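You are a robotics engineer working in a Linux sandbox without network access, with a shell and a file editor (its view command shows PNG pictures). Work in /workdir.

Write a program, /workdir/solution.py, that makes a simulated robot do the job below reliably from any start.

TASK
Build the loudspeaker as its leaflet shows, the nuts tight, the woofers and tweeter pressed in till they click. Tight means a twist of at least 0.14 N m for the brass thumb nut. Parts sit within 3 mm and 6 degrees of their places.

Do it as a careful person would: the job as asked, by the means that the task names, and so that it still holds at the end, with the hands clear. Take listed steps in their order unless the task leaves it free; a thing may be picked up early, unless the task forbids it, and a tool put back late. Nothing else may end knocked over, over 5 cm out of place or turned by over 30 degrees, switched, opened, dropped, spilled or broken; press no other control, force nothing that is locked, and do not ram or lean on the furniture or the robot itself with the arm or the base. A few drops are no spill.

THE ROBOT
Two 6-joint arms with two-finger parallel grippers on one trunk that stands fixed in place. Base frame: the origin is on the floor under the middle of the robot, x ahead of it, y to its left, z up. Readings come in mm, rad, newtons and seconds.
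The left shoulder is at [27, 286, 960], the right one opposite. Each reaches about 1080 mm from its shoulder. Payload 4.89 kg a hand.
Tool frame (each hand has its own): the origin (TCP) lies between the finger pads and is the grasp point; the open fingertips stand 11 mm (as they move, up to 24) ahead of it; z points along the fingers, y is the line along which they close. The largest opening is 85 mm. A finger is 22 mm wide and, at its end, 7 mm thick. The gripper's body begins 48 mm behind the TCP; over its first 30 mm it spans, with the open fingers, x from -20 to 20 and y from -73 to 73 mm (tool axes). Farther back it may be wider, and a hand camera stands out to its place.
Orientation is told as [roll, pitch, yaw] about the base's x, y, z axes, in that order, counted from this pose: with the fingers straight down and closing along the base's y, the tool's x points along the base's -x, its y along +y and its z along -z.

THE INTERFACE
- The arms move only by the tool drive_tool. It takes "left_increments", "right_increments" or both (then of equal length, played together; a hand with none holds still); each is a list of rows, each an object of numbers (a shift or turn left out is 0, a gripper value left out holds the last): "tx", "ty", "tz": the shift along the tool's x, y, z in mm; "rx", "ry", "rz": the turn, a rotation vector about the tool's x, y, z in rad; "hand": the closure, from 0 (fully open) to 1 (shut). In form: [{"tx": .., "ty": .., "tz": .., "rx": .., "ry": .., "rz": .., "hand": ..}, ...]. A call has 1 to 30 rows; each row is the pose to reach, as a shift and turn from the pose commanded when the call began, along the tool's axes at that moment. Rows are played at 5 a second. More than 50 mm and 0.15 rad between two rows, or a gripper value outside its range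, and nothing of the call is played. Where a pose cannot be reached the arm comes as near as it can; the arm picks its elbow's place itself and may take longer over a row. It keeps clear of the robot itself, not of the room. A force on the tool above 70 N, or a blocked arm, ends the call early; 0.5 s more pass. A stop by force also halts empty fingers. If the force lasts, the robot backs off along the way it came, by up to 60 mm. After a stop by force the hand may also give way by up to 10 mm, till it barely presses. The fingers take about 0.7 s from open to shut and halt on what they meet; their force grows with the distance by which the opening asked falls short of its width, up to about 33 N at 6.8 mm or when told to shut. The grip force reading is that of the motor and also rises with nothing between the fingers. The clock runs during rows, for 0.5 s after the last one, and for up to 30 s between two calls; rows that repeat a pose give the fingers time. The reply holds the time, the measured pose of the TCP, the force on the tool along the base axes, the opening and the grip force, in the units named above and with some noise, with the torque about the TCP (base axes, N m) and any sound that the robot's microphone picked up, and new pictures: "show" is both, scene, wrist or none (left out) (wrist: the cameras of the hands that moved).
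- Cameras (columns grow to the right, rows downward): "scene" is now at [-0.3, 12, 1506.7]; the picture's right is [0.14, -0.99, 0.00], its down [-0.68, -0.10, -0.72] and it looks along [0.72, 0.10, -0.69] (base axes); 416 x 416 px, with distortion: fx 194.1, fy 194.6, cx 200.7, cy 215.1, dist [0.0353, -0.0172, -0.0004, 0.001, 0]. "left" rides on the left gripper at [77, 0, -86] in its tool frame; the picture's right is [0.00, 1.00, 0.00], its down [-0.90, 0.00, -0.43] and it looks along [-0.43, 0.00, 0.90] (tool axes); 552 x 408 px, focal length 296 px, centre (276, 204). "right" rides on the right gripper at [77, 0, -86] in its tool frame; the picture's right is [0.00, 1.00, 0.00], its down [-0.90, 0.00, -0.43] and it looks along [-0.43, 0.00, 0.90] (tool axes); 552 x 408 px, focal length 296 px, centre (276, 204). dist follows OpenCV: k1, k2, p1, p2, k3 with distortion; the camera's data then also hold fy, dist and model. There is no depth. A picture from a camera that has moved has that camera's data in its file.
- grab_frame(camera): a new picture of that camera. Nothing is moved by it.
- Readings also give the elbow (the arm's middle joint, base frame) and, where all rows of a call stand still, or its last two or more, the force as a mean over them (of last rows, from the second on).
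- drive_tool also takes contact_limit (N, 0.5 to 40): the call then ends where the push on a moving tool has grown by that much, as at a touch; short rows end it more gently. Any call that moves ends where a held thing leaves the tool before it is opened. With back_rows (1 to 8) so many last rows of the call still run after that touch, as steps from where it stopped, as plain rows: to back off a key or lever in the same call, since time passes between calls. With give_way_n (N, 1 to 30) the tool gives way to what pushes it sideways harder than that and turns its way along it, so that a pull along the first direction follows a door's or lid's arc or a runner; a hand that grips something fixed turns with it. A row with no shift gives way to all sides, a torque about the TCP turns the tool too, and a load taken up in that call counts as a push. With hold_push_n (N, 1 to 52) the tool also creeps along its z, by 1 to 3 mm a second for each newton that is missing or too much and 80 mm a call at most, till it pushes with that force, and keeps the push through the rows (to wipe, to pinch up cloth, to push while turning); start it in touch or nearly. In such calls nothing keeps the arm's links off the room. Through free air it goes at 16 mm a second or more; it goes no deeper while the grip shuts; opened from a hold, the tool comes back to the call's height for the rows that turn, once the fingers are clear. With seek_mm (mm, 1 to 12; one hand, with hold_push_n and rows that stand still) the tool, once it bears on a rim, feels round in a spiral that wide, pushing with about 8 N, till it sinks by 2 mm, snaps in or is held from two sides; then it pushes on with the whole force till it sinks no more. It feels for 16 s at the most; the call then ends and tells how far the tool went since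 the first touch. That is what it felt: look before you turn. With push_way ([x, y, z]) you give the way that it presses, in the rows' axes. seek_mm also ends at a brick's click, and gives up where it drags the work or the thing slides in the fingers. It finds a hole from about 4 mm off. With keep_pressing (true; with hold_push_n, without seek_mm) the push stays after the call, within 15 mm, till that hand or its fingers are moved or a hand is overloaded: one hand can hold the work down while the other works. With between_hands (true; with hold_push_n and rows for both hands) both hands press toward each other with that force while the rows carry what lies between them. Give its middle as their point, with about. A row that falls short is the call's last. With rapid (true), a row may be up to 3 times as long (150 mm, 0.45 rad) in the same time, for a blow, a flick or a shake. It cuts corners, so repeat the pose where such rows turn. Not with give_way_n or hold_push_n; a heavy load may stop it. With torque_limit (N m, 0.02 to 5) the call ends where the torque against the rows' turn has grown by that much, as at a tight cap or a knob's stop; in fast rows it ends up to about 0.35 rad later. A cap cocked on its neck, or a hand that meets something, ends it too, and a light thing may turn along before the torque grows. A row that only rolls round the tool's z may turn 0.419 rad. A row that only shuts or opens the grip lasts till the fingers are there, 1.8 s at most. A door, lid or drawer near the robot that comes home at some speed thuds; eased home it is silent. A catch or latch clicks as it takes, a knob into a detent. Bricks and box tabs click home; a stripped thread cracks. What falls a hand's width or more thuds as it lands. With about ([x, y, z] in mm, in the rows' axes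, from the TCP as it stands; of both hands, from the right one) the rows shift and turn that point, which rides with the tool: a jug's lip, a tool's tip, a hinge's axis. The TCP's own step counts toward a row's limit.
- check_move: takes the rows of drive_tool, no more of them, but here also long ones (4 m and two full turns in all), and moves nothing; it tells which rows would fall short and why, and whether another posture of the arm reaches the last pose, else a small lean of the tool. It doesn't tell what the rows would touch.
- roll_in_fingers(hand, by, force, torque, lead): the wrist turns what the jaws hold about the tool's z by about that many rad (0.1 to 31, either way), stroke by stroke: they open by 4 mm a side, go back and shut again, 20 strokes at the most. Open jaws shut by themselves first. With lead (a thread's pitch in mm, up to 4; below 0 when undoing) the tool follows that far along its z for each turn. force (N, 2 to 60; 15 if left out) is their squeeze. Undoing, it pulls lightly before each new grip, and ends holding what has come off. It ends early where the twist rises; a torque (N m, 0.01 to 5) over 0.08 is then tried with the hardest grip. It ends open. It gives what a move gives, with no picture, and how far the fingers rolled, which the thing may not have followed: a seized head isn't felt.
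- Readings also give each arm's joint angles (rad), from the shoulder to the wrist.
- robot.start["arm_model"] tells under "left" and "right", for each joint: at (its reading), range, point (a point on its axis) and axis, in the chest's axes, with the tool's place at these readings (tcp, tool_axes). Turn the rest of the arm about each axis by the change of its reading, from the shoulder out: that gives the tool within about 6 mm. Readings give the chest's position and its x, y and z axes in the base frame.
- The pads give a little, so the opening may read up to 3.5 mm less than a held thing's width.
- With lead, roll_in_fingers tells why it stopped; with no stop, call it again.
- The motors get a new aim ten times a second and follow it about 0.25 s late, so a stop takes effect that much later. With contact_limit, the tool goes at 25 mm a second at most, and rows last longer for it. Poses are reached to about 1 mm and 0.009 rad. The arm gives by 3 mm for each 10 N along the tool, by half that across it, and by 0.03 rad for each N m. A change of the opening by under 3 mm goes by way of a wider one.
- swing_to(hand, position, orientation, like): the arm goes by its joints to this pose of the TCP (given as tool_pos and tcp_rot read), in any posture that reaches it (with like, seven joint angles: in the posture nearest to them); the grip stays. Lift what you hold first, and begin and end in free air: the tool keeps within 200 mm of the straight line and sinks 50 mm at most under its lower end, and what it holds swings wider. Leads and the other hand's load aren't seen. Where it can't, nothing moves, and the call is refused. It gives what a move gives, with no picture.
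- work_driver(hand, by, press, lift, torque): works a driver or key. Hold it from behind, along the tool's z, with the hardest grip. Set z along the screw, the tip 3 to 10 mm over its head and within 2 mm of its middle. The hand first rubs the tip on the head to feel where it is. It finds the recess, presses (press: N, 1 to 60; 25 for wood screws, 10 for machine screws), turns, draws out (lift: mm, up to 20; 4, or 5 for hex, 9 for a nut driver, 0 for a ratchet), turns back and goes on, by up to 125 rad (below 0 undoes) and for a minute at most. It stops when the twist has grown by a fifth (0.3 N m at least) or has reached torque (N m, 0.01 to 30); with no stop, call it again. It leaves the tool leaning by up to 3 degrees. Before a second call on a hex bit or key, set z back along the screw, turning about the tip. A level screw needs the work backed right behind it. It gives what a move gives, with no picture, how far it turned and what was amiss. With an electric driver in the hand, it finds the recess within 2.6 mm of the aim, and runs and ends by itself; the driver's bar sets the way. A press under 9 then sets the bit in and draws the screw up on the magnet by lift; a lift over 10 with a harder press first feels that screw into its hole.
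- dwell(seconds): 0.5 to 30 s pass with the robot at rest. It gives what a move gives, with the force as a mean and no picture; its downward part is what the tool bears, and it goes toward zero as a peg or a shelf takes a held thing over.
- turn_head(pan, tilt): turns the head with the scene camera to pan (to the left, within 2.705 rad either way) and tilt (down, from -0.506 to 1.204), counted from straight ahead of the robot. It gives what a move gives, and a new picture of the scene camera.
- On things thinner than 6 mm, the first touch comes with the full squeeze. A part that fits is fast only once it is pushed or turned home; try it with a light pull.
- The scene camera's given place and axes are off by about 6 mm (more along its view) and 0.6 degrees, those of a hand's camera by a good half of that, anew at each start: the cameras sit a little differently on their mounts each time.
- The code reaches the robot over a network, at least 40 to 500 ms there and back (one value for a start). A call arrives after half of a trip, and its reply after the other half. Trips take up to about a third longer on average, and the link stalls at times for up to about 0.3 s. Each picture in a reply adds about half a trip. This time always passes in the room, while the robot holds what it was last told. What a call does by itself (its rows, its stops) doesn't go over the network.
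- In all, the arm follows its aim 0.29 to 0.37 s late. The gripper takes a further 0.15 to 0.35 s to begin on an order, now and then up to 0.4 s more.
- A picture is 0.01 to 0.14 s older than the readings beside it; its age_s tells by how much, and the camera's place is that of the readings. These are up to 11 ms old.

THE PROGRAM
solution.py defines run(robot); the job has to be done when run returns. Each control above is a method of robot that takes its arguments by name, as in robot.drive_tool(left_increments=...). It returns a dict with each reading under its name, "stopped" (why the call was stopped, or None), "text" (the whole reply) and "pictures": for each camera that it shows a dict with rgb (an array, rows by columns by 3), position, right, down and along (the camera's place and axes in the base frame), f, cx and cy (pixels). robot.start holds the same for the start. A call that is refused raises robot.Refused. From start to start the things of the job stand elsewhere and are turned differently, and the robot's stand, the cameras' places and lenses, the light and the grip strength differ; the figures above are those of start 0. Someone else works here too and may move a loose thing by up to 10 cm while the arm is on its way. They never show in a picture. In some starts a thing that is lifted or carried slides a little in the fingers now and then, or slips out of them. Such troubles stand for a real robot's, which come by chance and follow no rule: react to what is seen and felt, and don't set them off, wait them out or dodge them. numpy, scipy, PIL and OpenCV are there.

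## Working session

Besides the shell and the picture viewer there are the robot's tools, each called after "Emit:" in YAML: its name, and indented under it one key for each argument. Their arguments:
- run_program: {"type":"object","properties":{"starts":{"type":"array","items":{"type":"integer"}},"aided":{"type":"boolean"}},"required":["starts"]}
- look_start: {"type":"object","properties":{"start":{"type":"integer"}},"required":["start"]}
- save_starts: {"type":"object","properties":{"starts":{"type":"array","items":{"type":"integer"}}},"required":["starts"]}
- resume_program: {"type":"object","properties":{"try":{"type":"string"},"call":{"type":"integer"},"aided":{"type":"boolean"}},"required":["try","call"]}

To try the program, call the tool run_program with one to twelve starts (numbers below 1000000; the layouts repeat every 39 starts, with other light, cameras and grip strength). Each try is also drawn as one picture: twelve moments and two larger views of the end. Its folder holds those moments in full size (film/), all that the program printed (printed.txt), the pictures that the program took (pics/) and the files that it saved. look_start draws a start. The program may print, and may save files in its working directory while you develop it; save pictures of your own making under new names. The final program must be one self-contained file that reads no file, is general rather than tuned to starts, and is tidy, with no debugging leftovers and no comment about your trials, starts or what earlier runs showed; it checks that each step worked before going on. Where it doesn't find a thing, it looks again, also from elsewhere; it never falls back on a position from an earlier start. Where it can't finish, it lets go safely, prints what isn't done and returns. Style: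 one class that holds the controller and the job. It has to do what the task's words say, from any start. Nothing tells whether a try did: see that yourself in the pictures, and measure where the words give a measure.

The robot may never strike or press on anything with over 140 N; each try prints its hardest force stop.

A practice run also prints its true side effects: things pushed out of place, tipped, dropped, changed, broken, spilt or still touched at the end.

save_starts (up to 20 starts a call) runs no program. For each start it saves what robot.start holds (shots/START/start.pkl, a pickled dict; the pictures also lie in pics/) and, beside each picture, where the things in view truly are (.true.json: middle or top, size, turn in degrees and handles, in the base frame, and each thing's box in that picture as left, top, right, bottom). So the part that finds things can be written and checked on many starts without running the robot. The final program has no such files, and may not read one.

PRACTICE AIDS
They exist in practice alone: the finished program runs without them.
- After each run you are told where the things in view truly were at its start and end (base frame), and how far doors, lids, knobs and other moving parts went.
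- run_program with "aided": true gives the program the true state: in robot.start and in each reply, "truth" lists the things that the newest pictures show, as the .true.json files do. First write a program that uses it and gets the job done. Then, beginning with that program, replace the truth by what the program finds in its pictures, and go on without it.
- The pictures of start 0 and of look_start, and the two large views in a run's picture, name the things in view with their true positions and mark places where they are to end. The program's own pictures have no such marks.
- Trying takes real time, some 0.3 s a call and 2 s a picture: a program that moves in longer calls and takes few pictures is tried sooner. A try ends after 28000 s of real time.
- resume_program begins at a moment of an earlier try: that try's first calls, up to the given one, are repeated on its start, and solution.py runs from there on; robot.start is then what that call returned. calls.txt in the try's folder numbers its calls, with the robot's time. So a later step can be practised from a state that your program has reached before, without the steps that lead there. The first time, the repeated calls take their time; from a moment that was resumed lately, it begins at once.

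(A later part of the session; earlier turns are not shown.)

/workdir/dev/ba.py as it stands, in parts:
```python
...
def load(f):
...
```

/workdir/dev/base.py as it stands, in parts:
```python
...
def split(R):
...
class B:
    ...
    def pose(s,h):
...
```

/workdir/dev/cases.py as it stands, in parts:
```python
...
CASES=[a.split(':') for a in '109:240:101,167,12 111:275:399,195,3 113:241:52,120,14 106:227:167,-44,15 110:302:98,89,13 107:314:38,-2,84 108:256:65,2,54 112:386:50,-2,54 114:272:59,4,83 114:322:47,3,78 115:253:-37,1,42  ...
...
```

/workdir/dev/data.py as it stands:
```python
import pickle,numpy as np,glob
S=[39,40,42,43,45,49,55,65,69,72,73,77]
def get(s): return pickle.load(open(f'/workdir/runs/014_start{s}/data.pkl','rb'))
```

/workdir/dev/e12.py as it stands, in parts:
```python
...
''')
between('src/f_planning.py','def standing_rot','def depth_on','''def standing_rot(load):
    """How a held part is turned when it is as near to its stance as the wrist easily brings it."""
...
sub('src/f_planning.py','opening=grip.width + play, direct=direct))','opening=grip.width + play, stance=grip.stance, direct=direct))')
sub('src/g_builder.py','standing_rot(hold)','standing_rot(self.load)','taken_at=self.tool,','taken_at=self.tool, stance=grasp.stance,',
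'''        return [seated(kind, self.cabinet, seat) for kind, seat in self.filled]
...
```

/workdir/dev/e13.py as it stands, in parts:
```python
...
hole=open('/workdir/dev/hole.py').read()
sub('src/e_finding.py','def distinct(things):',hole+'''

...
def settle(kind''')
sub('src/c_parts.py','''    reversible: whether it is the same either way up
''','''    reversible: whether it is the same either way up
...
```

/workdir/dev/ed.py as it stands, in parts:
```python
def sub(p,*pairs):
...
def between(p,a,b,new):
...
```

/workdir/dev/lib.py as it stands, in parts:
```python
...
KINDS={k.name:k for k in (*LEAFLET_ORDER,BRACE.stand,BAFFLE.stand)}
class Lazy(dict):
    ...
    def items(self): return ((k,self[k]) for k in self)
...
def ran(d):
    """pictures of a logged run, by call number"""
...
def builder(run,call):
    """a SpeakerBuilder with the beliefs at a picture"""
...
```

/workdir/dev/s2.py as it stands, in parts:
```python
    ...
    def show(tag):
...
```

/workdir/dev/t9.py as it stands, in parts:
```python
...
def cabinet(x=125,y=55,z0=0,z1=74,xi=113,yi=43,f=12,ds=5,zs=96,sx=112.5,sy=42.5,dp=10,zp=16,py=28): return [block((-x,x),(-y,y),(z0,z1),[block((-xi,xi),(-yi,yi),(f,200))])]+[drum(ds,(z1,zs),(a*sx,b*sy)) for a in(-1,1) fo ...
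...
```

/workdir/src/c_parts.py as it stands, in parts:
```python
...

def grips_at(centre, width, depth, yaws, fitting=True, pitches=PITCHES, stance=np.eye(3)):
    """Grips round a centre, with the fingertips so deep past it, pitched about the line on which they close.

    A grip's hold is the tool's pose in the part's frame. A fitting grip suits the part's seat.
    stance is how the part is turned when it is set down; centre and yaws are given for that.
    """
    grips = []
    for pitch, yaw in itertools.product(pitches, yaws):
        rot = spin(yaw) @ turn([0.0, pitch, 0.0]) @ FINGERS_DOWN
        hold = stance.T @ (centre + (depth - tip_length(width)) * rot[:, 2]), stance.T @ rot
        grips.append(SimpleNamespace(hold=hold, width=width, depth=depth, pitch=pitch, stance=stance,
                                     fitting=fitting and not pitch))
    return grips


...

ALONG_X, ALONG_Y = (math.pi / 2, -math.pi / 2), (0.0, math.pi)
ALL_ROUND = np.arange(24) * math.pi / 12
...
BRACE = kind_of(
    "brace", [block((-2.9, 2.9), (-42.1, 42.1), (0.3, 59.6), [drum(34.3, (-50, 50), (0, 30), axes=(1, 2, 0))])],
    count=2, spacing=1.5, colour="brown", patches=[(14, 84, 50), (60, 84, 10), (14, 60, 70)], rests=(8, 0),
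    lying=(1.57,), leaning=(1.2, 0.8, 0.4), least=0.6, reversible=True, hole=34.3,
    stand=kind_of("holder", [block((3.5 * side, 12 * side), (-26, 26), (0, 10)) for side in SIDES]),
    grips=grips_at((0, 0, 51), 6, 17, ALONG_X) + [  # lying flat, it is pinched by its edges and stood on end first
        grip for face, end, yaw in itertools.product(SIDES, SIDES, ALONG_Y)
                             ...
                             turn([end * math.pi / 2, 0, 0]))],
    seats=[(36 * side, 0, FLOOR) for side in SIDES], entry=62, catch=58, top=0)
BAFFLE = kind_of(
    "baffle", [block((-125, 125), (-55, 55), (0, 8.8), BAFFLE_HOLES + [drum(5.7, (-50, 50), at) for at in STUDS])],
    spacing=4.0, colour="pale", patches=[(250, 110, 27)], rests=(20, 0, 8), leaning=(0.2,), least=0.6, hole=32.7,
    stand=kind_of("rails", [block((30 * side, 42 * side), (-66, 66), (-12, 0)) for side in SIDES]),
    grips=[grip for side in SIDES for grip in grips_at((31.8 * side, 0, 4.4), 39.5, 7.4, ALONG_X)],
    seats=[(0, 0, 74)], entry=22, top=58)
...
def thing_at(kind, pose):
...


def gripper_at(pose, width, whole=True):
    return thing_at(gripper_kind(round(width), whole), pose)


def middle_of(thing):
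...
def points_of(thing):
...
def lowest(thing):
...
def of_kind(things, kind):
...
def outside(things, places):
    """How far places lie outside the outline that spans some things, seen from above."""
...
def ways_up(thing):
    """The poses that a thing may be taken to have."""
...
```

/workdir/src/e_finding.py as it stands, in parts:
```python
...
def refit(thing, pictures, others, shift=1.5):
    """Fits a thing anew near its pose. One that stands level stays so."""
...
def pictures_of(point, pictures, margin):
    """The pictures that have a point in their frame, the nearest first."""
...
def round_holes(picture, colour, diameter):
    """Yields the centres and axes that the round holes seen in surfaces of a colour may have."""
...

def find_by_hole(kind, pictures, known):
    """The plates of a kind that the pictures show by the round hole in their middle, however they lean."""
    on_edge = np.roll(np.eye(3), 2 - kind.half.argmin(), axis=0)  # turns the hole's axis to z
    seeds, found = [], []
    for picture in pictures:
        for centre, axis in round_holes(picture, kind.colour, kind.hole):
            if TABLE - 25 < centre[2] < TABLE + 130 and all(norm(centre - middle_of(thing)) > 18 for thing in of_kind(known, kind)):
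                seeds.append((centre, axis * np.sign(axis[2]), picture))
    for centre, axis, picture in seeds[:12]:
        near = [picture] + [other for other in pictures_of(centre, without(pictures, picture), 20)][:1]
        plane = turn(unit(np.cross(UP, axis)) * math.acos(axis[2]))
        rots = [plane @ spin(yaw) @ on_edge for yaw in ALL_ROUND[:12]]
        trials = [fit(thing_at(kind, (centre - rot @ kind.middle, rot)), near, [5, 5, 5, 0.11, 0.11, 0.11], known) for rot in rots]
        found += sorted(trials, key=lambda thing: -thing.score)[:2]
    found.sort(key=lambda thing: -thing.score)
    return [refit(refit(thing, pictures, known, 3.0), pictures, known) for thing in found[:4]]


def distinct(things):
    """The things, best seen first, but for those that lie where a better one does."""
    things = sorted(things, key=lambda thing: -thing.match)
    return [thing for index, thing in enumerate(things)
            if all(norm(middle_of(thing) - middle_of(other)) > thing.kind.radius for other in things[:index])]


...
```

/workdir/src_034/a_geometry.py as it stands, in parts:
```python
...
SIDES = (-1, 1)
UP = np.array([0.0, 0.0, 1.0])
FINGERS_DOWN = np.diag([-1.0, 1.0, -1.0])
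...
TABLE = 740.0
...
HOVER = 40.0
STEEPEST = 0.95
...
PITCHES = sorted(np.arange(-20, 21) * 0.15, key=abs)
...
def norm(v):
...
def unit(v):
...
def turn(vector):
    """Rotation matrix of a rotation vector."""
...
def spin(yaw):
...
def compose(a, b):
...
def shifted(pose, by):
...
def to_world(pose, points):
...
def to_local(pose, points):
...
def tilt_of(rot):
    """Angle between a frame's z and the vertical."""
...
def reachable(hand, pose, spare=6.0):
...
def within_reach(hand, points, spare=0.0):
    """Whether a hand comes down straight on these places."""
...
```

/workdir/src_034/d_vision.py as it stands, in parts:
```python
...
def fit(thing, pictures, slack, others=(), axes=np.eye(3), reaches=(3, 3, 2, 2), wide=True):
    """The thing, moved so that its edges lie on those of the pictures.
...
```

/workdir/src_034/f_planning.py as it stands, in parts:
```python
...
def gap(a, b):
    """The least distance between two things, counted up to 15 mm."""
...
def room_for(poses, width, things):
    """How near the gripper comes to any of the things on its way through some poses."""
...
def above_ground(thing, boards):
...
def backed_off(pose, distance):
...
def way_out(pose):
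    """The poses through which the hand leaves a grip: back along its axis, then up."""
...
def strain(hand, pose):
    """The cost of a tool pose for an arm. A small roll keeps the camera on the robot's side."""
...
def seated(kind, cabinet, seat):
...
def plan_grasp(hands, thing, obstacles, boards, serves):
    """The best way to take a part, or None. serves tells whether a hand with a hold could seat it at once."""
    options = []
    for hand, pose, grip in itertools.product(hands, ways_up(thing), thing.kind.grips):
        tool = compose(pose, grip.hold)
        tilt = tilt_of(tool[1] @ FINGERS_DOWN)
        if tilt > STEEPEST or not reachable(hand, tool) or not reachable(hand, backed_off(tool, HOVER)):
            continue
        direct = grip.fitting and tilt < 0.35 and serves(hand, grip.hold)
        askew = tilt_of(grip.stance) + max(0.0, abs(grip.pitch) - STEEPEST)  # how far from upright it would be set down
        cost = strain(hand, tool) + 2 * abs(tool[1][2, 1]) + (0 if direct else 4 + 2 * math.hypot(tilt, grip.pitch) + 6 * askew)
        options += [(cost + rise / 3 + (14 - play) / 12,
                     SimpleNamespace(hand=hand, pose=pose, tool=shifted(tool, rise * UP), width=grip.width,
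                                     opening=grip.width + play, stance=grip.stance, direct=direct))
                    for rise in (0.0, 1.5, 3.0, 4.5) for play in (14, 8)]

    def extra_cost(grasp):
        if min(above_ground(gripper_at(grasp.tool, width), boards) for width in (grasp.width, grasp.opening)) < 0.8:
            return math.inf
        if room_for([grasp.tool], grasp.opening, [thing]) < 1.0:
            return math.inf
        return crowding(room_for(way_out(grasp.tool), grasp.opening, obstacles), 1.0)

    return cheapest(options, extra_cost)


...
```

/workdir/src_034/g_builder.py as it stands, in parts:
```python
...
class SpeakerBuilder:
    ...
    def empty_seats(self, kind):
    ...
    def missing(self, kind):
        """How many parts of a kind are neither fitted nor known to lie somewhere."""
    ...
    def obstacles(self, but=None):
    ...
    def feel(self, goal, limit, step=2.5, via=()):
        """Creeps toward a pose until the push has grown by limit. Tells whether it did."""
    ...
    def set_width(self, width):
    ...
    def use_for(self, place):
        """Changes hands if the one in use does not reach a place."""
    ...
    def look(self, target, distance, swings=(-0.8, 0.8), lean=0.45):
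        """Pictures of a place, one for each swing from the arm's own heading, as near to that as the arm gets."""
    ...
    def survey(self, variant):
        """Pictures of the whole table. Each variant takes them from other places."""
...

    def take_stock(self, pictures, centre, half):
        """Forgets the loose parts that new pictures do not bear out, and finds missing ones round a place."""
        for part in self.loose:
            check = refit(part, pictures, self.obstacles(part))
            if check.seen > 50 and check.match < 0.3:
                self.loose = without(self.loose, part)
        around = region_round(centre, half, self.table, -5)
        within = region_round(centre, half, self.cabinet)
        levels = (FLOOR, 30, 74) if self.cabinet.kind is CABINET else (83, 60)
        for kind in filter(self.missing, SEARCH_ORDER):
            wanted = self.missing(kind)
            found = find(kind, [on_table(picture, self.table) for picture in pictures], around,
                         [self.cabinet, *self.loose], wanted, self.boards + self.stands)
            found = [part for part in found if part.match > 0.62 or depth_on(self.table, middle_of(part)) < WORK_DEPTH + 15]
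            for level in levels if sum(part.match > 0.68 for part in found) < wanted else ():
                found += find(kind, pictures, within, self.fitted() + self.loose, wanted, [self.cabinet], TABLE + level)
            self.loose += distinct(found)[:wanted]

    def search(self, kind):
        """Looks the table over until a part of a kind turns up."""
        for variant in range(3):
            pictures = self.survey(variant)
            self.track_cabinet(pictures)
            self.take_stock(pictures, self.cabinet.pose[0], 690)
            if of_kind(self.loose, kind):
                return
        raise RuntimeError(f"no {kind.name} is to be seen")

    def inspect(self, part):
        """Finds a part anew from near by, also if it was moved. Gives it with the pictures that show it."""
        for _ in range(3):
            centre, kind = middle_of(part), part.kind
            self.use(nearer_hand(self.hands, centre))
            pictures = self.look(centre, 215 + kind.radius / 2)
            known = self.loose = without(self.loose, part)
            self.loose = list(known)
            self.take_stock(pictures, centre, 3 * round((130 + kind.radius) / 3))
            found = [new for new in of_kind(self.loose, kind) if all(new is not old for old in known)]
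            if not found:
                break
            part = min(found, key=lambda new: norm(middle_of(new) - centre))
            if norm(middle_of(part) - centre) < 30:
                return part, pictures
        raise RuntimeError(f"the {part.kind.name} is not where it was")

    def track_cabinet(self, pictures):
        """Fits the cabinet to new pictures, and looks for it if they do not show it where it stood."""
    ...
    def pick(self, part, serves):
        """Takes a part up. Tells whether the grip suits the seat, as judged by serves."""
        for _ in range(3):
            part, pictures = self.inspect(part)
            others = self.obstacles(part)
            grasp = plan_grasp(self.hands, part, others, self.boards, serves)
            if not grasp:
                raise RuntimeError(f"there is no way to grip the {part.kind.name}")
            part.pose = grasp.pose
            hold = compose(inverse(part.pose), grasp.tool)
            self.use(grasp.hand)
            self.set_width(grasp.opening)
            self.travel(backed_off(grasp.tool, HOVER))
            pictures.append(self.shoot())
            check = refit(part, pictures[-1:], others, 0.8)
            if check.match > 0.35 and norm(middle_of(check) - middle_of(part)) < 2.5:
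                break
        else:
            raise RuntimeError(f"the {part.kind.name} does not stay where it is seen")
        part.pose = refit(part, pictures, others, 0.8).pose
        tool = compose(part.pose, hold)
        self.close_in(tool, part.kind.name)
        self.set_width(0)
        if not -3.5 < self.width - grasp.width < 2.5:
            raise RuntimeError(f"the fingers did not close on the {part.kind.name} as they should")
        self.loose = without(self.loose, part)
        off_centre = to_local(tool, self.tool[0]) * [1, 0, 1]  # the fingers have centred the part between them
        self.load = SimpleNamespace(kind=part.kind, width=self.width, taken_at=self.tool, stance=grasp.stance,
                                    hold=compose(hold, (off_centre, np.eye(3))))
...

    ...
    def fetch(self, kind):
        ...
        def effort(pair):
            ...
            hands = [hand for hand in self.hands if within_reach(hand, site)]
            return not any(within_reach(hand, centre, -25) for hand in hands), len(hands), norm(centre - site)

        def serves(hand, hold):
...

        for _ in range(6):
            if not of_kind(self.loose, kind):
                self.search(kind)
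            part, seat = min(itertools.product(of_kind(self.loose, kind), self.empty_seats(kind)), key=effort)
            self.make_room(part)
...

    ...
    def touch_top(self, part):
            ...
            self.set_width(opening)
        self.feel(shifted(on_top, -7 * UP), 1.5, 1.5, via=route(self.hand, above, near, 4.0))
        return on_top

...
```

View /workdir/v/a.png

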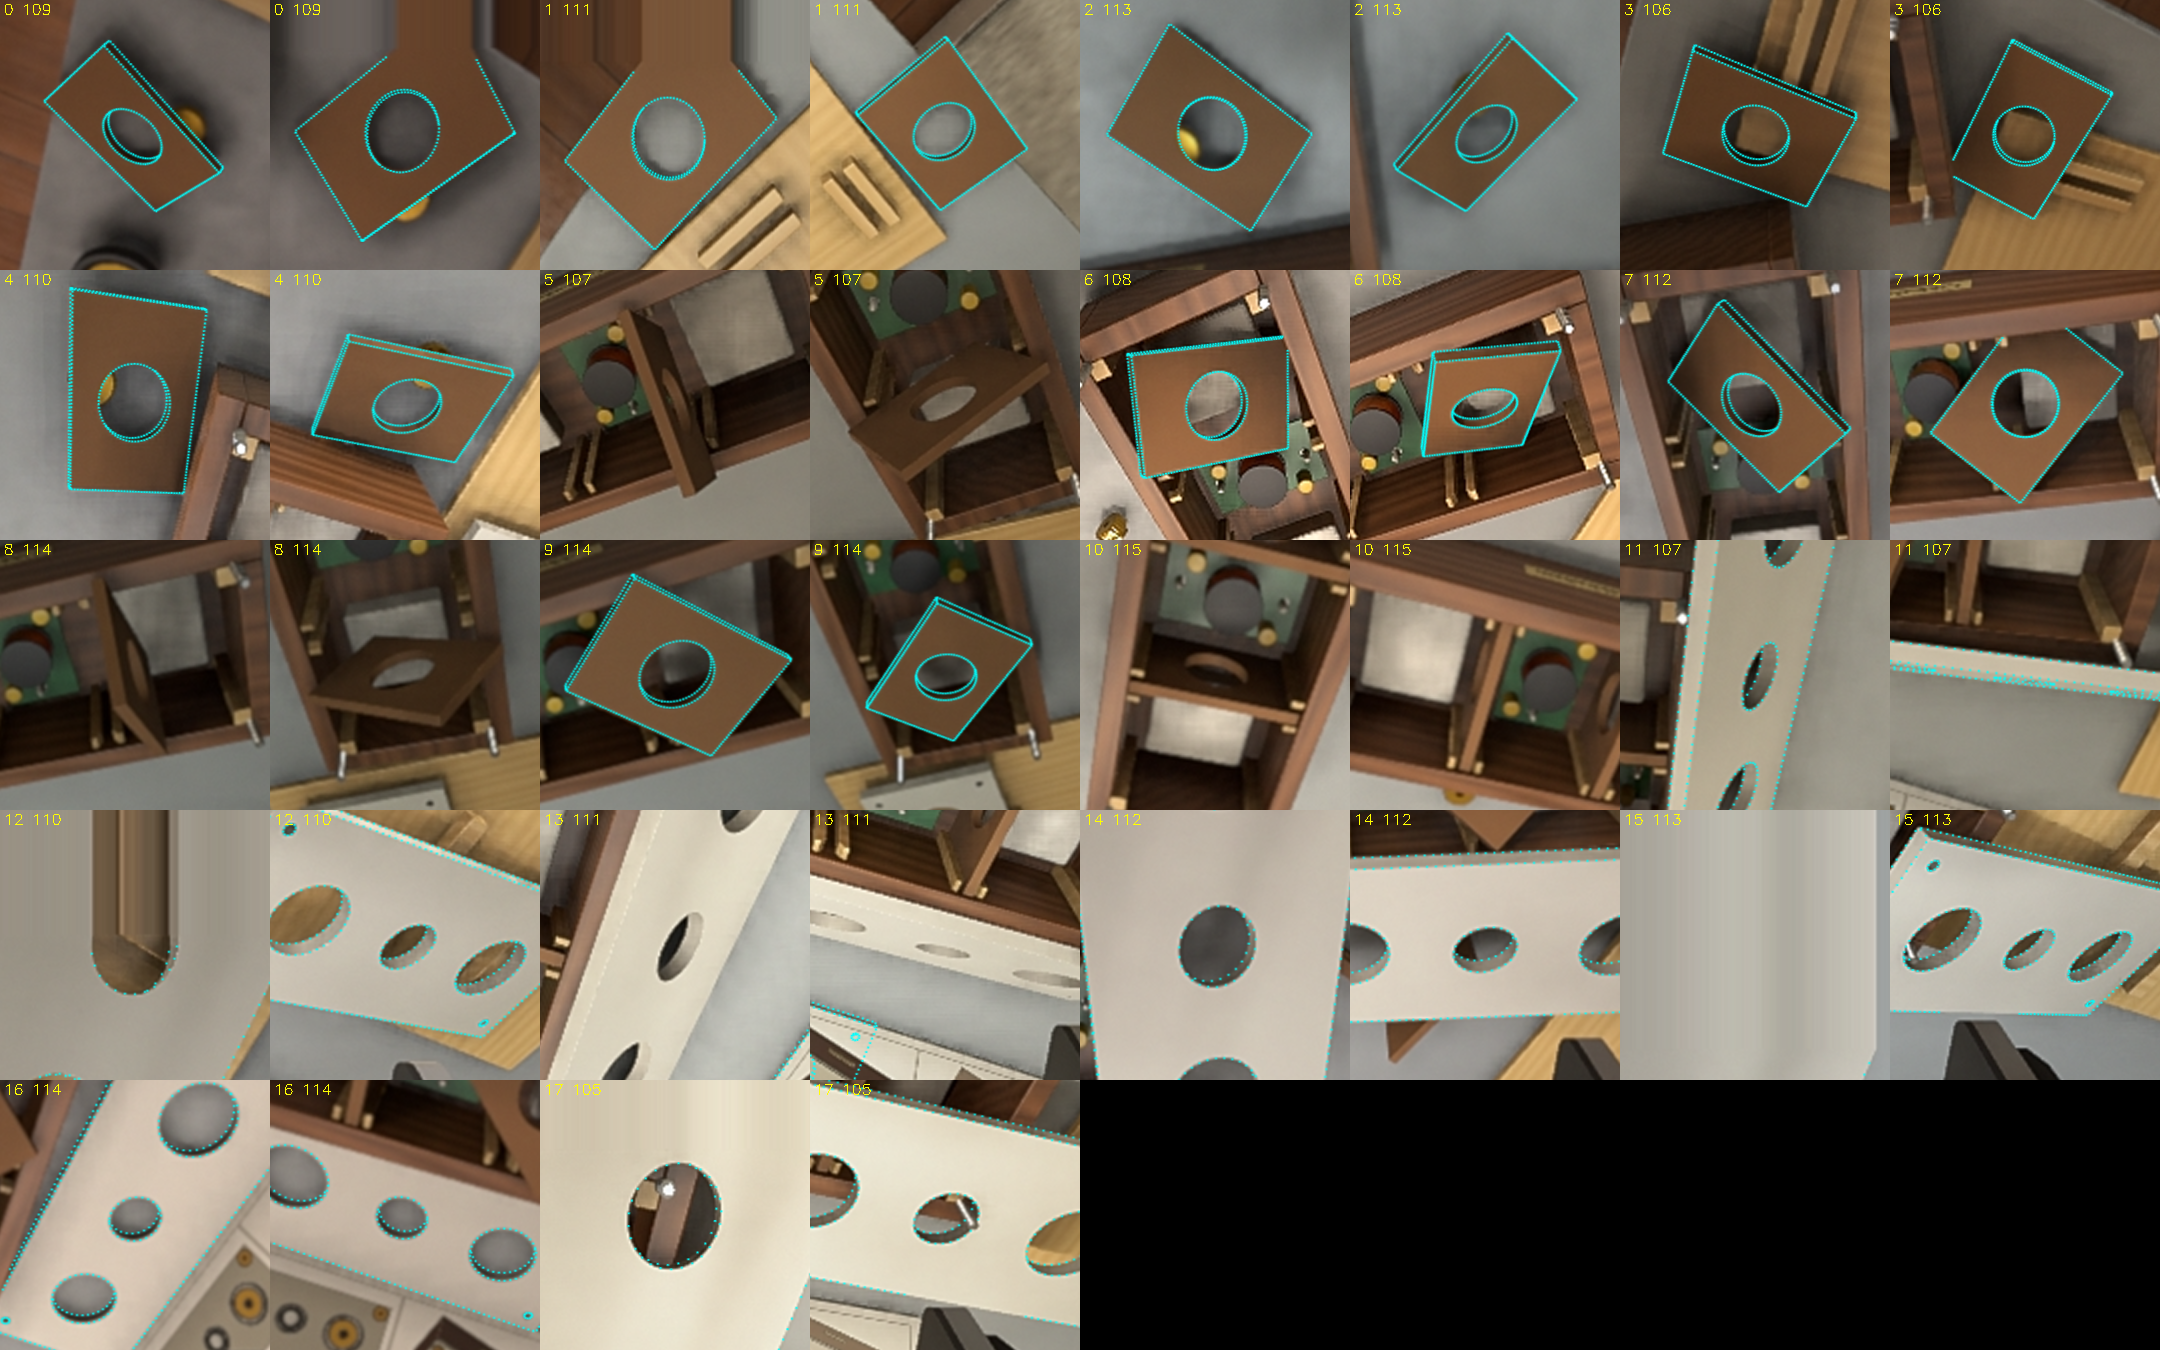

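```bash
cd /workdir/dev; OMP_NUM_THREADS=1 timeout 550 python cases.py
```

```text
109 240 brace 5,2 4/69 4/12 | 1,1 5/1 5/15
111 275 brace 2,1 12/16 12/5 | 1,1 9/2 9/55
113 241 brace 1,1 8/19 8/22 | 1,1 13/65 13/20
106 227 brace 1,1 14/52 14/19 | 2,1 22/49 22/14
110 302 brace 2,1 8/20 9/25 | 1,1 5/51 5/10
107 314 brace 0,0  | 0,0 
108 256 brace 1,1 12/41 12/35 | 0,0 
112 386 brace 1,1 4/60 4/32 | 2,1 7/16 7/40
114 272 brace 0,0  | 0,0 
114 322 brace 1,1 1/59 1/3 | 1,1 12/87 12/2
115 253 brace 0,0  | 0,0 
107 676 baffle 9,4 15/82 15/55 | 2,1 218/63 218/36
110 419 baffle 8,3 2/21 2/22 | 10,4 15/85 15/14
111 342 baffle 7,4 14/82 14/46 | 3,2 39/66 39/44
112 1823 baffle 8,3 7/37 7/8 | 3,1 10/85 10/10
113 564 baffle 2,0  | 7,4 18/72 18/18
114 670 baffle 9,5 11/69 11/2 | 7,4 18/73 18/3
105 373 baffle 7,1 8/7 8/19 | 5,2 16/86 16/6
```

```bash
cd /workdir/dev; cat > t36.py <<'EOF'
from lib import *
from cases import CASES
out={}
for i,(r,c,pt) in enumerate(CASES):
    D,P=ran('034_start'+r); pt=np.array(pt.split(','),float); kind=BRACE if i<11 else BAFFLE
    ks=[k for k in P if k>int(c)][:2]; pics=[P[k] for k in ks]; p=pics[0]; w=to_world(p.cabinet.pose,pt)
    known=[p.cabinet,*p.fitted,*p.loose,*D.stands]; t0=time.time()
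    F=find_by_hole(kind,pics,known)
    if kind is BRACE and not F:
        for seat in kind.seats:
          for rise,roll,lean in itertools.product((0,20,40),(0,.4,-.4),(0,.3,-.3)):
            if not rise and (roll or lean): continue
            rot=p.cabinet.pose[1]@turn([roll,lean,0]); g=thing_at(kind,(middle_of(seated(kind,p.cabinet,seat))+rise*UP-rot@kind.middle,rot))
            F.append(fit(g,pics,[5,5,7,.12,.12,.12],known))
        F.sort(key=lambda t:-t.score); F=[refit(refit(t,pics,known,3),pics,known) for t in F[:4]]
    F.sort(key=lambda t:-t.score)
    print(i,r,c,kind.name,f'{time.time()-t0:.1f}s',' | '.join(f'e{norm(middle_of(t)-w):.1f} m{t.match:.2f} s{t.score:.0f}' for t in F),flush=True)
    if F and norm(middle_of(F[0])-w)<5: out[i]=('034_start'+r,ks[0],kind.name,F[0].pose)
pickle.dump(out,open('fallen.pk','wb'))
EOF
OMP_NUM_THREADS=1 timeout 550 python t36.py
```

```text
0 109 240 brace 4.4s e2.1 m0.69 s425 | e2.0 m0.69 s425 | e2.0 m0.69 s425 | e2.0 m0.69 s425
1 111 275 brace 3.4s e3.4 m0.81 s487 | e3.4 m0.81 s485 | e3.4 m0.81 s485 | e3.4 m0.81 s485
2 113 241 brace 3.7s e1.3 m0.75 s501 | e1.3 m0.75 s501 | e1.3 m0.75 s500 | e1.2 m0.75 s500
3 106 227 brace 3.6s e1.4 m0.67 s405 | e1.4 m0.67 s405 | e1.4 m0.67 s404 | e1.2 m0.67 s401
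4 110 302 brace 3.8s e0.9 m0.74 s553 | e0.9 m0.74 s552 | e0.9 m0.74 s551 | e0.9 m0.74 s550
5 107 314 brace 2.7s e1.2 m0.77 s541 | e1.2 m0.77 s539 | e18.9 m0.53 s247 | e71.4 m0.37 s60
6 108 256 brace 2.2s e0.6 m0.81 s624 | e0.6 m0.80 s622 | e11.3 m0.46 s152 | e10.0 m0.41 s103
7 112 386 brace 3.2s e0.6 m0.79 s502 | e0.6 m0.79 s502 | e0.6 m0.78 s493 | e0.6 m0.78 s492
8 114 272 brace 2.9s e21.1 m0.46 s178 | e31.0 m0.36 s47 | e103.5 m0.35 s41 | e35.2 m0.33 s31
9 114 322 brace 4.1s e0.9 m0.66 s448 | e1.0 m0.66 s448 | e0.8 m0.66 s447 | e0.9 m0.66 s446
10 115 253 brace 2.8s e4.9 m0.73 s380 | e0.2 m0.70 s358 | e73.4 m0.73 s325 | e3.9 m0.60 s224
11 107 676 baffle 8.0s e1.2 m0.69 s1177 | e1.1 m0.69 s1175 | e209.9 m0.44 s424 | e232.3 m0.36 s182
12 110 419 baffle 10.8s e1.3 m0.82 s1386 | e312.9 m0.40 s350 | e330.8 m0.40 s345 | e333.4 m0.40 s334
13 111 342 baffle 12.4s e202.2 m0.45 s483 | e198.4 m0.44 s451 | e204.0 m0.44 s451 | e91.7 m0.36 s180
14 112 1823 baffle 7.6s e0.4 m0.87 s1704 | e0.4 m0.88 s1703 | e0.4 m0.88 s1699 | e0.4 m0.87 s1698
15 113 564 baffle 5.3s e0.5 m0.83 s1337 | e542.2 m0.44 s413 | e540.7 m0.41 s338 | e462.3 m0.42 s321
16 114 670 baffle 9.4s e1.0 m0.79 s1447 | e1.0 m0.79 s1446 | e111.0 m0.37 s229 | e136.7 m0.33 s114
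17 105 373 baffle 4.4s e1.1 m0.86 s1508 | e1.1 m0.86 s1508 | e1.1 m0.86 s1507 | e1.7 m0.80 s1352
```

```bash
cd /workdir/dev; cat > t37.py <<'EOF'
from lib import *
F=pickle.load(open('fallen.pk','rb'))
for i,(run,call,name,pose) in F.items():
    if len(sys.argv)>1 and str(i) not in sys.argv[1:]: continue
    s,P=builder(run,call); t=thing_at(KINDS[name],pose); obs=s.obstacles(); t0=time.time()
    g=plan_grasp(s.hands,t,obs,s.boards,anyhow)
    why=collections.Counter() if 0 else {}
    if not g:
        best={}
        for hand,pose,grip in itertools.product(s.hands,ways_up(t),t.kind.grips):
            tool=compose(pose,grip.hold); tilt=tilt_of(tool[1]@FINGERS_DOWN)
            if tilt>STEEPEST: continue
            k='reach' if not(reachable(hand,tool) and reachable(hand,backed_off(tool,HOVER))) else None
            if not k:
                tool=shifted(tool,2*UP); w=grip.width+8
                a=above_ground(gripper_at(tool,w),s.boards); b=room_for([tool],w,[t]); c=room_for(way_out(tool),w,obs)
                k='ground' if a<.8 else 'self' if b<1 else 'obst' if c<1 else 'ok?'
            why[k]=why.get(k,0)+1
    print(i,run[-3:],name,to_local(s.cabinet.pose,middle_of(t)).round(),'normal',(s.cabinet.pose[1].T@t.pose[1][:,t.kind.half.argmin()]).round(2),'low',round(lowest(t)-TABLE,1),f'{time.time()-t0:.1f}s',g and f'{g.hand.name} w{g.width} T{math.degrees(tilt_of(g.tool[1]@FINGERS_DOWN)):.0f} direct{g.direct} st{tilt_of(g.stance):.1f}',why)
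EOF
OMP_NUM_THREADS=1 timeout 550 python t37.py; cd ..; python dev/drops.py 034 x
```

```text
0 109 brace [100. 167.  10.] normal [-0.23  0.17  0.96] low -1.6 0.1s left w60 T48 directFalse st1.6 {}
1 111 brace [396. 196.   4.] normal [-0.    0.01  1.  ] low 0.5 0.2s None {'ground': 8, 'reach': 8}
2 113 brace [ 51. 120.  14.] normal [0.25 0.22 0.94] low 0.3 0.0s right w60 T48 directFalse st1.6 {}
3 106 brace [167. -45.  14.] normal [-0.24  0.13  0.96] low 2.2 1.2s None {'obst': 10, 'reach': 6}
4 110 brace [99. 90. 13.] normal [ 0.04 -0.33  0.94] low -0.0 0.8s None {'reach': 8, 'obst': 8}
5 107 brace [37. -1. 84.] normal [1. 0. 0.] low 36.4 0.0s right w6 T16 directFalse st0.0 {}
6 108 brace [64.  2. 54.] normal [-0.01 -0.51  0.86] low 26.3 1.0s None {'obst': 8}
7 112 brace [51. -2. 54.] normal [0.   0.51 0.86] low 26.3 0.9s None {'obst': 8}
9 114 brace [48.  4. 78.] normal [-0.02  0.    1.  ] low 73.7 0.0s left w60 T44 directFalse st1.6 {}
10 115 brace [-32.   1.  42.] normal [0.99 0.   0.16] low 12.1 0.0s right w6 T9 directTrue st0.0 {}
11 107 baffle [ 77. -80.  52.] normal [-0.02 -0.81  0.58] low 0.9 0.9s None {'reach': 42, 'self': 54}
12 110 baffle [240. -19.  50.] normal [ 0.25 -0.01  0.97] low 13.4 0.0s left w39.5 T15 directTrue st0.0 {}
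14 112 baffle [ 36. -94.  73.] normal [ 0.   -0.16  0.99] low 57.8 0.0s left w39.5 T9 directTrue st0.0 {}
15 113 baffle [194. -39.  54.] normal [ 0.33 -0.02  0.94] low 7.7 0.0s left w39.5 T20 directTrue st0.0 {}
16 114 baffle [   0. -131.    4.] normal [0. 0. 1.] low -0.1 0.6s None {'reach': 66, 'ground': 38}
17 105 baffle [104. -49.  80.] normal [ 0. -0.  1.] low 74.7 0.2s left w39.5 T0 directTrue st0.0 {}
== 034_start104
   #84 cross [-206 -113 20]T0 NOSEAT slip ok@183
   #207 dampi [2 135 10]T0 [138 143 15]T8 ok@232
   #254 dampi [74 0 22]T0 [-7 45 85]T0 ok@279
   #299 brace [363 200 38]T0 [186 136 38]T0 ok@322
   #343 brace [214 500 -737]T90 [37 0 42]T0 UNSEEN* SKIP
   #516 baffl [5 -138 9]T178 LOST ok@552
== 034_start105
   #51 cross [-200 79 26]T113 ok@92
   #116 dampi [314 46 18]T0 [-67 2 22]T0
   #150 dampi [65 7 22]T180 [-74 -1 22]T0
   #225 brace [420 120 38]T0 [170 86 7]T86
   #290 brace [419 121 38]T0 [-39 167 30]T0 ok@313 ok@337
   #373 baffl [105 -49 79]T0 ARM*
== 034_start106
   #96 cross [-13 -103 12]T0 ok@118
   #142 dampi [322 -238 18]T0 [154 -128 18]T0 ok@165
   #185 dampi [120 -116 18]T0 [74 0 22]T0 ok@208
   #227 brace [332 -145 38]T0 [167 -44 15]T73 NOGRIP CLOSE
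   #332 brace [338 -149 38]T0 [-218 49 38]T0 ok@355 ok@381
   #408 baffl [40 -117 10]T2 ok@432
== 034_start107
   #71 cross [-432 19 18]T9 slip NOSEAT ok@177
   #203 dampi [348 -15 18]T0 [214 13 18]T180 ok@247
   #266 dampi [-70 -3 22]T0 [74 -0 22]T180
   #314 brace [405 53 38]T0 [38 -2 84]T33 NOSEAT* ok@477 UNSEEN LOST UNSEEN LOST SKIP
   #676 baffl [77 -81 52]T55
== 034_start108
   #67 cross [-53 85 12]T180 ok@130
   #153 dampi [362 -329 10]T0 [-72 -130 10]T180
   #173 dampi [64 1 22]T0 [-71 -130 10]T180 ok@225
   #256 brace [313 -204 38]T0 [65 2 54]T79 ok@295 LOST* SKIP PADUNSEEN* SKIP
   #688 baffl [104 -266 24]T0 ok@735
== 034_start109
   #50 cross [-256 145 20]T0 ok@73
   #98 dampi [419 47 18]T0 [150 46 27]T59 ok@121
   #182 dampi [74 -0 22]T0 [-219 55 18]T0 ok@220
   #240 brace [388 131 38]T0 [101 167 12]T107 ok@264 UNSEEN LOST SKIP
   #386 baffl [63 -148 9]T178 ok@410
== 034_start110
   #71 cross [-14 -3 31]T21 ok@114
   #138 dampi [437 120 16]T14 [67 -6 22]T0
   #191 dampi [-10 107 10]T0 [76 0 22]T0 ok@234
   #256 brace [366 182 38]T0 [227 186 38]T0 ok@281
   #302 brace [98 89 13]T71 [36 -1 42]T0 NOGRIP ok@391
   #419 baffl [241 -20 50]T15 LOST* ok@567
== 034_start111
   #49 cross [1 131 12]T0 ok@72
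   #98 dampi [80 133 10]T180 [470 96 15]T9 ok@122
   #171 dampi [73 -0 22]T180 [9 155 10]T0 ok@194
   #213 brace [388 139 38]T0 [234 163 38]T0 slip ok@254
   #275 brace [399 195 3]T90 [37 0 42]T0 NOGRIP* SKIP
   #342 baffl [51 -94 42]T45 UNSEEN* LOST
== 034_start112
   #127 cross [-35 14 24]T180 ok@190
   #213 dampi [-313 144 18]T0 [186 -148 18]T0 slip ok@254
   #295 dampi [-312 146 18]T0 [76 0 22]T0 slip ok@356
   #386 brace [374 -154 38]T0 [50 -2 54]T111 NOSEAT* SKIP NOSEAT* SKIP PADOFF* SKIP
   #1823 baffl [36 -94 73]T9 UNSEEN*
== 034_start113
   #52 cross [16 -5 33]T29 NOGRIP ok@104
   #127 dampi [378 105 18]T0 [117 98 10]T0 slip
   #183 dampi [366 103 18]T0 [74 -0 22]T0 ok@206
   #241 brace [366 189 38]T0 [52 120 14]T70 slip LOST* NOGRIP SKIP LOST MET NOGRIP* SKIP
   #564 baffl [194 -39 54]T20
== 034_start114
   #94 cross [-170 62 20]T0 ok@117
   #153 dampi [479 88 15]T7 [89 46 96]T28
   #192 dampi [479 87 15]T7 [-60 -3 22]T0 ok@251
   #272 brace [387 161 38]T0 [59 4 83]T36 NOSEAT
   #322 brace [-138 48 30]T15 [47 3 78]T90 NOGRIP LOST ok@420 LOST UNSEEN* SKIP PADUNSEEN* SKIP
   #670 baffl [1 -131 4]T180 NOGRIP*
== 034_start115
   #51 cross [-175 45 17]T6 ok@73
   #99 dampi [317 72 18]T0 [165 87 16]T12 ok@122
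   #151 dampi [283 65 18]T0 [75 0 22]T0 ok@175
   #206 brace [387 154 38]T0 [228 140 38]T0 ok@232
   #253 brace [-37 1 42]T0 [37 0 42]T0 UNSEEN LOST UNSEEN LOST SKIP
   #435 baffl [252 -38 24]T8 slip ok@476
```

```bash
cd /workdir/dev; cat > e14.py <<'EOF'
from ed import *
between('src/e_finding.py','def find_by_hole','def distinct','''def guesses_at_holes(kind, pictures, known):
    """Poses that put the middle hole of a plate on the round holes that the pictures show."""
    facing_up = np.roll(np.eye(3), 2 - kind.half.argmin(), axis=0)
    holes = [(centre, axis * np.sign(axis[2])) for picture in pictures
             for centre, axis in round_holes(picture, kind.colour, kind.hole) if TABLE - 25 < centre[2] < TABLE + 130
             and all(norm(centre - middle_of(thing)) > 18 for thing in of_kind(known, kind))]
    return [centred(kind, centre, turn(unit(np.cross(UP, axis)) * math.acos(axis[2])) @ spin(yaw) @ facing_up)
            for centre, axis in holes[:16] for yaw in ALL_ROUND[:12]]


def guesses_over(part):
    """Poses of a part that has fallen into its seat, or is caught askew above it."""
    return [part] + [centred(part.kind, middle_of(part) + rise * UP, part.pose[1] @ turn([roll, lean, 0]))
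                     for rise in (20, 40) for roll in (-0.5, 0, 0.5) for lean in (-0.3, 0, 0.3)]


def find_near(guesses, pictures, known):
    """The things that the pictures show near some guesses, however they lean."""
    trials = [fit(guess, pictures_of(middle_of(guess), pictures, -30)[:2], [6, 6, 6, 0.12, 0.12, 0.12], known)
              for guess in guesses]
    best = sorted(trials, key=lambda thing: -thing.score)[:5]
    found = [refit(refit(thing, pictures, known, 3.0), pictures, known) for thing in best]
    return [thing for thing in found if thing.match > 0.62 and thing.seen > 100 and lowest(thing) > TABLE - 4
            and min(gap(thing, other) for other in known) > -2.5]


''')
sub('src/c_parts.py','''def gripper_at(''','''def centred(kind, middle, rot):
    return thing_at(kind, (middle - rot @ kind.middle, rot))


def gripper_at(''',
'''def grips_at(centre, width, depth, yaws, fitting=True, pitches=PITCHES, stance=np.eye(3)):''',
'''def grips_at(centre, width, depth, yaws, fitting=True, pitches=PITCHES, stance=np.eye(3), detour=False):''',
'''centre and yaws are given for that.
''','''centre and yaws are given for that.
    A detour only brings the part to where there is room for a better grip.
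''',
'''pitch=pitch, stance=stance,
''','''pitch=pitch, stance=stance, detour=detour,
''',
'''ALONG_X, ALONG_Y = (''','''def brace_grips():
    """Grips on a brace that lies flat: to stand it on end, and to lift it as it is, by its edges or its hole."""
    grips = []
    for face, end in itertools.product(SIDES, SIDES):
        on_end, flat = turn([end * math.pi / 2, 0, 0]), turn([0, face * math.pi / 2, 0])
        for yaw in ALONG_Y:
            grips += grips_at((5.9 * face, -30 * end, -7.8), 60, 0, [yaw], False, [0.785 * face * math.cos(yaw)], on_end)
        for x, y, width, yaws in ((0, 25, 60, ALONG_X), (21.4, 0, 16.5, ALONG_X), (0, 27.6, 29, ALONG_Y)):
            grips += grips_at((30 * face + x * end, y * end, 0), width, 5.5, yaws, False, PITCHES[:7], flat, detour=True)
    return grips


ALONG_X, ALONG_Y = (''',
'''    grips=[grip for side in SIDES for grip in grips_at((31.8 * side, 0, 4.4), 39.5, 7.4, ALONG_X)],''',
'''    grips=[grip for depth in (7.4, 3.0) for side in SIDES
           for grip in grips_at((31.8 * side, 0, 4.4), 39.5, depth, ALONG_X, depth > 5)],''')
between('src/c_parts.py','    grips=grips_at((0, 0, 51), 6, 17','    seats=[(36','''    grips=grips_at((0, 0, 51), 6, 17, ALONG_X) + brace_grips(),
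''')
sub('src/f_planning.py','''        cost = strain(hand, tool) + 2 * abs(tool[1][2, 1]) + (0 if direct else 4 + 2 * math.hypot(tilt, grip.pitch) + 6 * askew)
''','''        regrips = 0 if direct else 4 + 2 * math.hypot(tilt, grip.pitch) + 6 * askew + 8 * grip.detour
        cost = strain(hand, tool) + 2 * abs(tool[1][2, 1]) + regrips
''','''tool=shifted(tool, rise * UP), width=grip.width,
                                     opening=grip.width + play, stance=grip.stance, direct=direct))''',
'''tool=shifted(tool, rise * UP), grip=grip,
                                     opening=grip.width + play, direct=direct))''',
'''for width in (grasp.width, grasp.opening)) < 0.8:
            return math.inf
        if room_for([grasp.tool], grasp.opening, [thing]) < 1.0:''',
'''for width in (grasp.grip.width, grasp.opening)) < 0.8:
            return math.inf
        if room_for([grasp.tool], grasp.opening, [thing]) < 1.0 or room_for([grasp.tool], grasp.grip.width, obstacles) < 0.5:''')
sub('src/g_builder.py','''        self.set_width(0)
        if not -3.5 < self.width - grasp.width < 2.5:''','''        self.set_width(grasp.grip.width - 11)
        if not -3.5 < self.width - grasp.grip.width < 2.5:''','stance=grasp.stance','stance=grasp.grip.stance',
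'''            if not grasp:
                return math.inf
''','''            if not grasp or grasp.grip.detour:
                return math.inf
''',
'''    def take_stock(self, pictures, centre, half):
        """Forgets the loose parts that new pictures do not bear out, and finds missing ones round a place."""
''','''    def take_stock(self, pictures, centre, half, last_seen=()):
        """Forgets the loose parts that new pictures do not bear out, and finds missing ones round a place."""
        def too_few(found):
            return sum(part.match > 0.68 for part in found) < wanted

''','''            for level in levels if sum(part.match > 0.68 for part in found) < wanted else ():
''','''            for level in levels if too_few(found) else ():
''','''            self.loose += distinct(found)[:wanted]
''','''            if kind.hole and too_few(found):
                guesses = of_kind(last_seen, kind) + guesses_at_holes(kind, pictures, self.obstacles() + found)
                for seat in self.empty_seats(kind) if kind is BRACE else ():
                    guesses += guesses_over(seated(kind, self.cabinet, seat))
                found += find_near(guesses, pictures, self.obstacles())
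            self.loose += distinct(found)[:wanted]
''','3 * round((130 + kind.radius) / 3))','3 * round((130 + kind.radius) / 3), [part])',
'''            if not of_kind(self.loose, kind):
                self.search(kind)
            part, seat = min(''','''            self.search(kind)
            part, seat = min(''',
'''            return not any(within_reach(hand, centre, -25) for hand in hands), len(hands), norm(centre - site)
''','''            return (outside([self.cabinet], centre) > 0, not any(within_reach(hand, centre, -25) for hand in hands),
                    len(hands), norm(centre - site))
''','''        self.feel(shifted(on_top, -7 * UP), 1.5, 1.5, via''','''        slope = 0.0 if tilt_of(part.pose[1]) < 0.2 else points_of(part)[:, 2].max() - middle_of(part)[2]
        self.feel(shifted(on_top, -(7 + slope) * UP), 1.5, 1.5, via''')
between('src/g_builder.py','    def search(self','    def inspect(','''    def search(self, kind):
        """Looks into the cabinet, and then all over the table, while a part of a kind is missing."""
        for variant in range(4):
            if not self.missing(kind):
                return
            if variant:
                pictures = self.survey(variant - 1)
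            else:
                self.use_for(self.cabinet.pose[0])
                pictures = self.look(middle_of(self.cabinet), 290, (-1.2, 0.0, 1.2), 0.3)
            self.track_cabinet(pictures)
            self.take_stock(pictures, self.cabinet.pose[0], 690)
        if not of_kind(self.loose, kind):
            raise RuntimeError(f"no {kind.name} is to be seen")

''')
EOF
python e14.py; sed -i 's/g.width}/g.grip.width} detour{g.grip.detour}/; s/g.stance/g.grip.stance/' t37.py;  OMP_NUM_THREADS=1 timeout 550 python t37.py; grep -c "snap" ../runs/034_start104/log.txt ../runs/034_start109/log.txt; tail -5 ../runs/034_start104/log.txt; cat ../runs/034_start104/printed.txt | tail -3
```

```text
0 109 brace [100. 167.  10.] normal [-0.23  0.17  0.96] low -1.6 0.2s left w60 detourFalse T48 directFalse st1.6 {}
1 111 brace [396. 196.   4.] normal [-0.    0.01  1.  ] low 0.5 0.4s left w29 detourTrue T0 directFalse st1.6 {}
2 113 brace [ 51. 120.  14.] normal [0.25 0.22 0.94] low 0.3 0.1s right w60 detourFalse T48 directFalse st1.6 {}
3 106 brace [167. -45.  14.] normal [-0.24  0.13  0.96] low 2.2 0.6s right w29 detourTrue T2 directFalse st1.6 {}
4 110 brace [99. 90. 13.] normal [ 0.04 -0.33  0.94] low -0.0 4.4s right w29 detourTrue T2 directFalse st1.6 {}
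5 107 brace [37. -1. 84.] normal [1. 0. 0.] low 36.4 0.0s right w6 detourFalse T16 directFalse st0.0 {}
6 108 brace [64.  2. 54.] normal [-0.01 -0.51  0.86] low 26.3 0.8s left w16.5 detourTrue T16 directFalse st1.6 {}
7 112 brace [51. -2. 54.] normal [0.   0.51 0.86] low 26.3 2.3s left w16.5 detourTrue T21 directFalse st1.6 {}
9 114 brace [48.  4. 78.] normal [-0.02  0.    1.  ] low 73.7 0.1s left w60 detourFalse T44 directFalse st1.6 {}
10 115 brace [-32.   1.  42.] normal [0.99 0.   0.16] low 12.1 0.0s right w6 detourFalse T9 directTrue st0.0 {}
11 107 baffle [ 77. -80.  52.] normal [-0.02 -0.81  0.58] low 0.9 3.4s None {'reach': 84, 'self': 108}
12 110 baffle [240. -19.  50.] normal [ 0.25 -0.01  0.97] low 13.4 0.1s left w39.5 detourFalse T15 directTrue st0.0 {}
14 112 baffle [ 36. -94.  73.] normal [ 0.   -0.16  0.99] low 57.8 0.0s left w39.5 detourFalse T9 directTrue st0.0 {}
15 113 baffle [194. -39.  54.] normal [ 0.33 -0.02  0.94] low 7.7 0.0s left w39.5 detourFalse T20 directTrue st0.0 {}
16 114 baffle [   0. -131.    4.] normal [0. 0. 1.] low -0.1 0.0s left w39.5 detourFalse T9 directFalse st0.0 {}
17 105 baffle [104. -49.  80.] normal [ 0. -0.  1.] low 74.7 5.4s None {'obst': 52, 'reach': 102, 'self': 54}
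../runs/034_start104/log.txt:0
../runs/034_start109/log.txt:0
    #549 measure_load -> baffl[825.4  95.5 918. ] y81.5 T0.4 m0.00 ERR[0.4 0.5 0. ] y-0.5 T180 (0.2s)
    #552 lower -> True stops [1.3] end [0.1 0.2 1.3] (0.0s)
  #554 t1567 press_home baffl[775.8 104.1 818.4] y81.5 T0.0 m0.00
    #558 touch_top -> proud 1.6 (0.0s)
END calls 562 t 1584.5 real 4650 cpu 937
Setback: not searched.
Setback: the baffle is not where it was.
The loudspeaker is built.
```

```bash
cd /workdir/dev; python - <<'EOF'
from ed import *
sub('src/c_parts.py','''ALONG_X, depth > 5)],''','''ALONG_X, depth > 5)]
    + [grip for side in SIDES for grip in grips_at((0, 33.6 * side, 4.4), 43, 7.4, ALONG_Y, False, PITCHES[:5])],''')
EOF
cat > t38.py <<'EOF'
from lib import *
from cases import CASES
if sys.argv[1]=='cases':
  for i,(r,c,pt) in enumerate(CASES):
    D,P=ran('034_start'+r); pt=np.array(pt.split(','),float); kind=BRACE if i<11 else BAFFLE
    ks=[k for k in P if k>int(c)][:2]; pics=[P[k] for k in ks]; s,_=builder('034_start'+r,ks[0]); w=to_world(s.cabinet.pose,pt); t0=time.time()
    s.take_stock(pics,w,270)
    print(i,r,c,kind.name,f'{time.time()-t0:.1f}s',' | '.join(f'e{norm(middle_of(t)-w):.1f} m{t.match:.2f} n{t.seen}' for t in of_kind(s.loose,kind) if t.match),flush=True)
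else:
  for r in range(92,104):
    D,P=ran(f'031_start{r}'); o=[]
    ks=[k for k in P if 'get_bearings' in P[k].where and 'survey' not in P[k].where][:4]+[k for k in P if 'view_inside' in P[k].where][:3]
    for k in (ks[:2],ks[2:4],ks[4:5],ks[-1:]):
        pics=[P[q] for q in k]; p=pics[0]; known=[p.cabinet,*p.fitted,*p.loose]
        G=[g for seat in BRACE.seats for g in guesses_over(seated(BRACE,p.cabinet,seat))]
        T=[fit(g,pictures_of(middle_of(g),pics,-30)[:2],[6,6,6,.12,.12,.12],known) for g in G]
        T=[refit(refit(t,pics,known,3),pics,known) for t in sorted(T,key=lambda t:-t.score)[:5]]; b=max(T,key=lambda t:t.match)
        o.append(f'm{b.match:.2f} n{b.seen} g{min(gap(b,q) for q in known):.1f}')
    print(r,' | '.join(o),flush=True)
EOF
export OMP_NUM_THREADS=1; (timeout 560 python t38.py cases > /tmp/a.txt 2>&1 &  timeout 560 python t38.py ph > /tmp/b.txt 2>&1; wait); cat /tmp/a.txt /tmp/b.txt; timeout 100 python t37.py 17
```

```text
0 109 240 brace 3.4s e2.1 m0.71 n677
1 111 275 brace 1.8s e3.3 m0.82 n427
2 113 241 brace 84.4s e1.3 m0.75 n725
3 106 227 brace 73.9s e1.4 m0.67 n703
4 110 302 brace 4.6s e0.9 m0.74 n818
5 107 314 brace 93.7s e1.2 m0.77 n748
6 108 256 brace 84.6s e0.6 m0.81 n802
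7 112 386 brace 67.0s e0.6 m0.79 n669
8 114 272 brace 90.5s 
92 m0.25 n672 g-3.3 | m0.27 n514 g-5.4 | m0.40 n295 g-2.5 | m0.41 n372 g-0.5
93 m0.25 n683 g-3.5 | m0.29 n535 g-4.6 | m0.34 n296 g-5.0 | m0.54 n315 g-5.6
94 m0.28 n696 g-5.7 | m0.32 n670 g-5.7 | m0.47 n325 g-4.2 | m0.51 n349 g-3.7
95 m0.24 n584 g-4.7 | m0.32 n706 g-2.0 | m0.30 n114 g-0.6 | m0.59 n333 g0.6
96 m0.36 n413 g-3.3 | m0.26 n499 g-1.7 | m0.53 n343 g-3.4 | m0.37 n204 g-2.9
Traceback (most recent call last):
  File "/workdir/dev/t38.py", line 14, in <module>
    pics=[P[q] for q in k]; p=pics[0]; known=[p.cabinet,*p.fitted,*p.loose]
                              ~~~~^^^
IndexError: list index out of range
17 105 baffle [104. -49.  80.] normal [ 0. -0.  1.] low 74.7 4.8s None {'obst': 74, 'reach': 120, 'self': 54}
```

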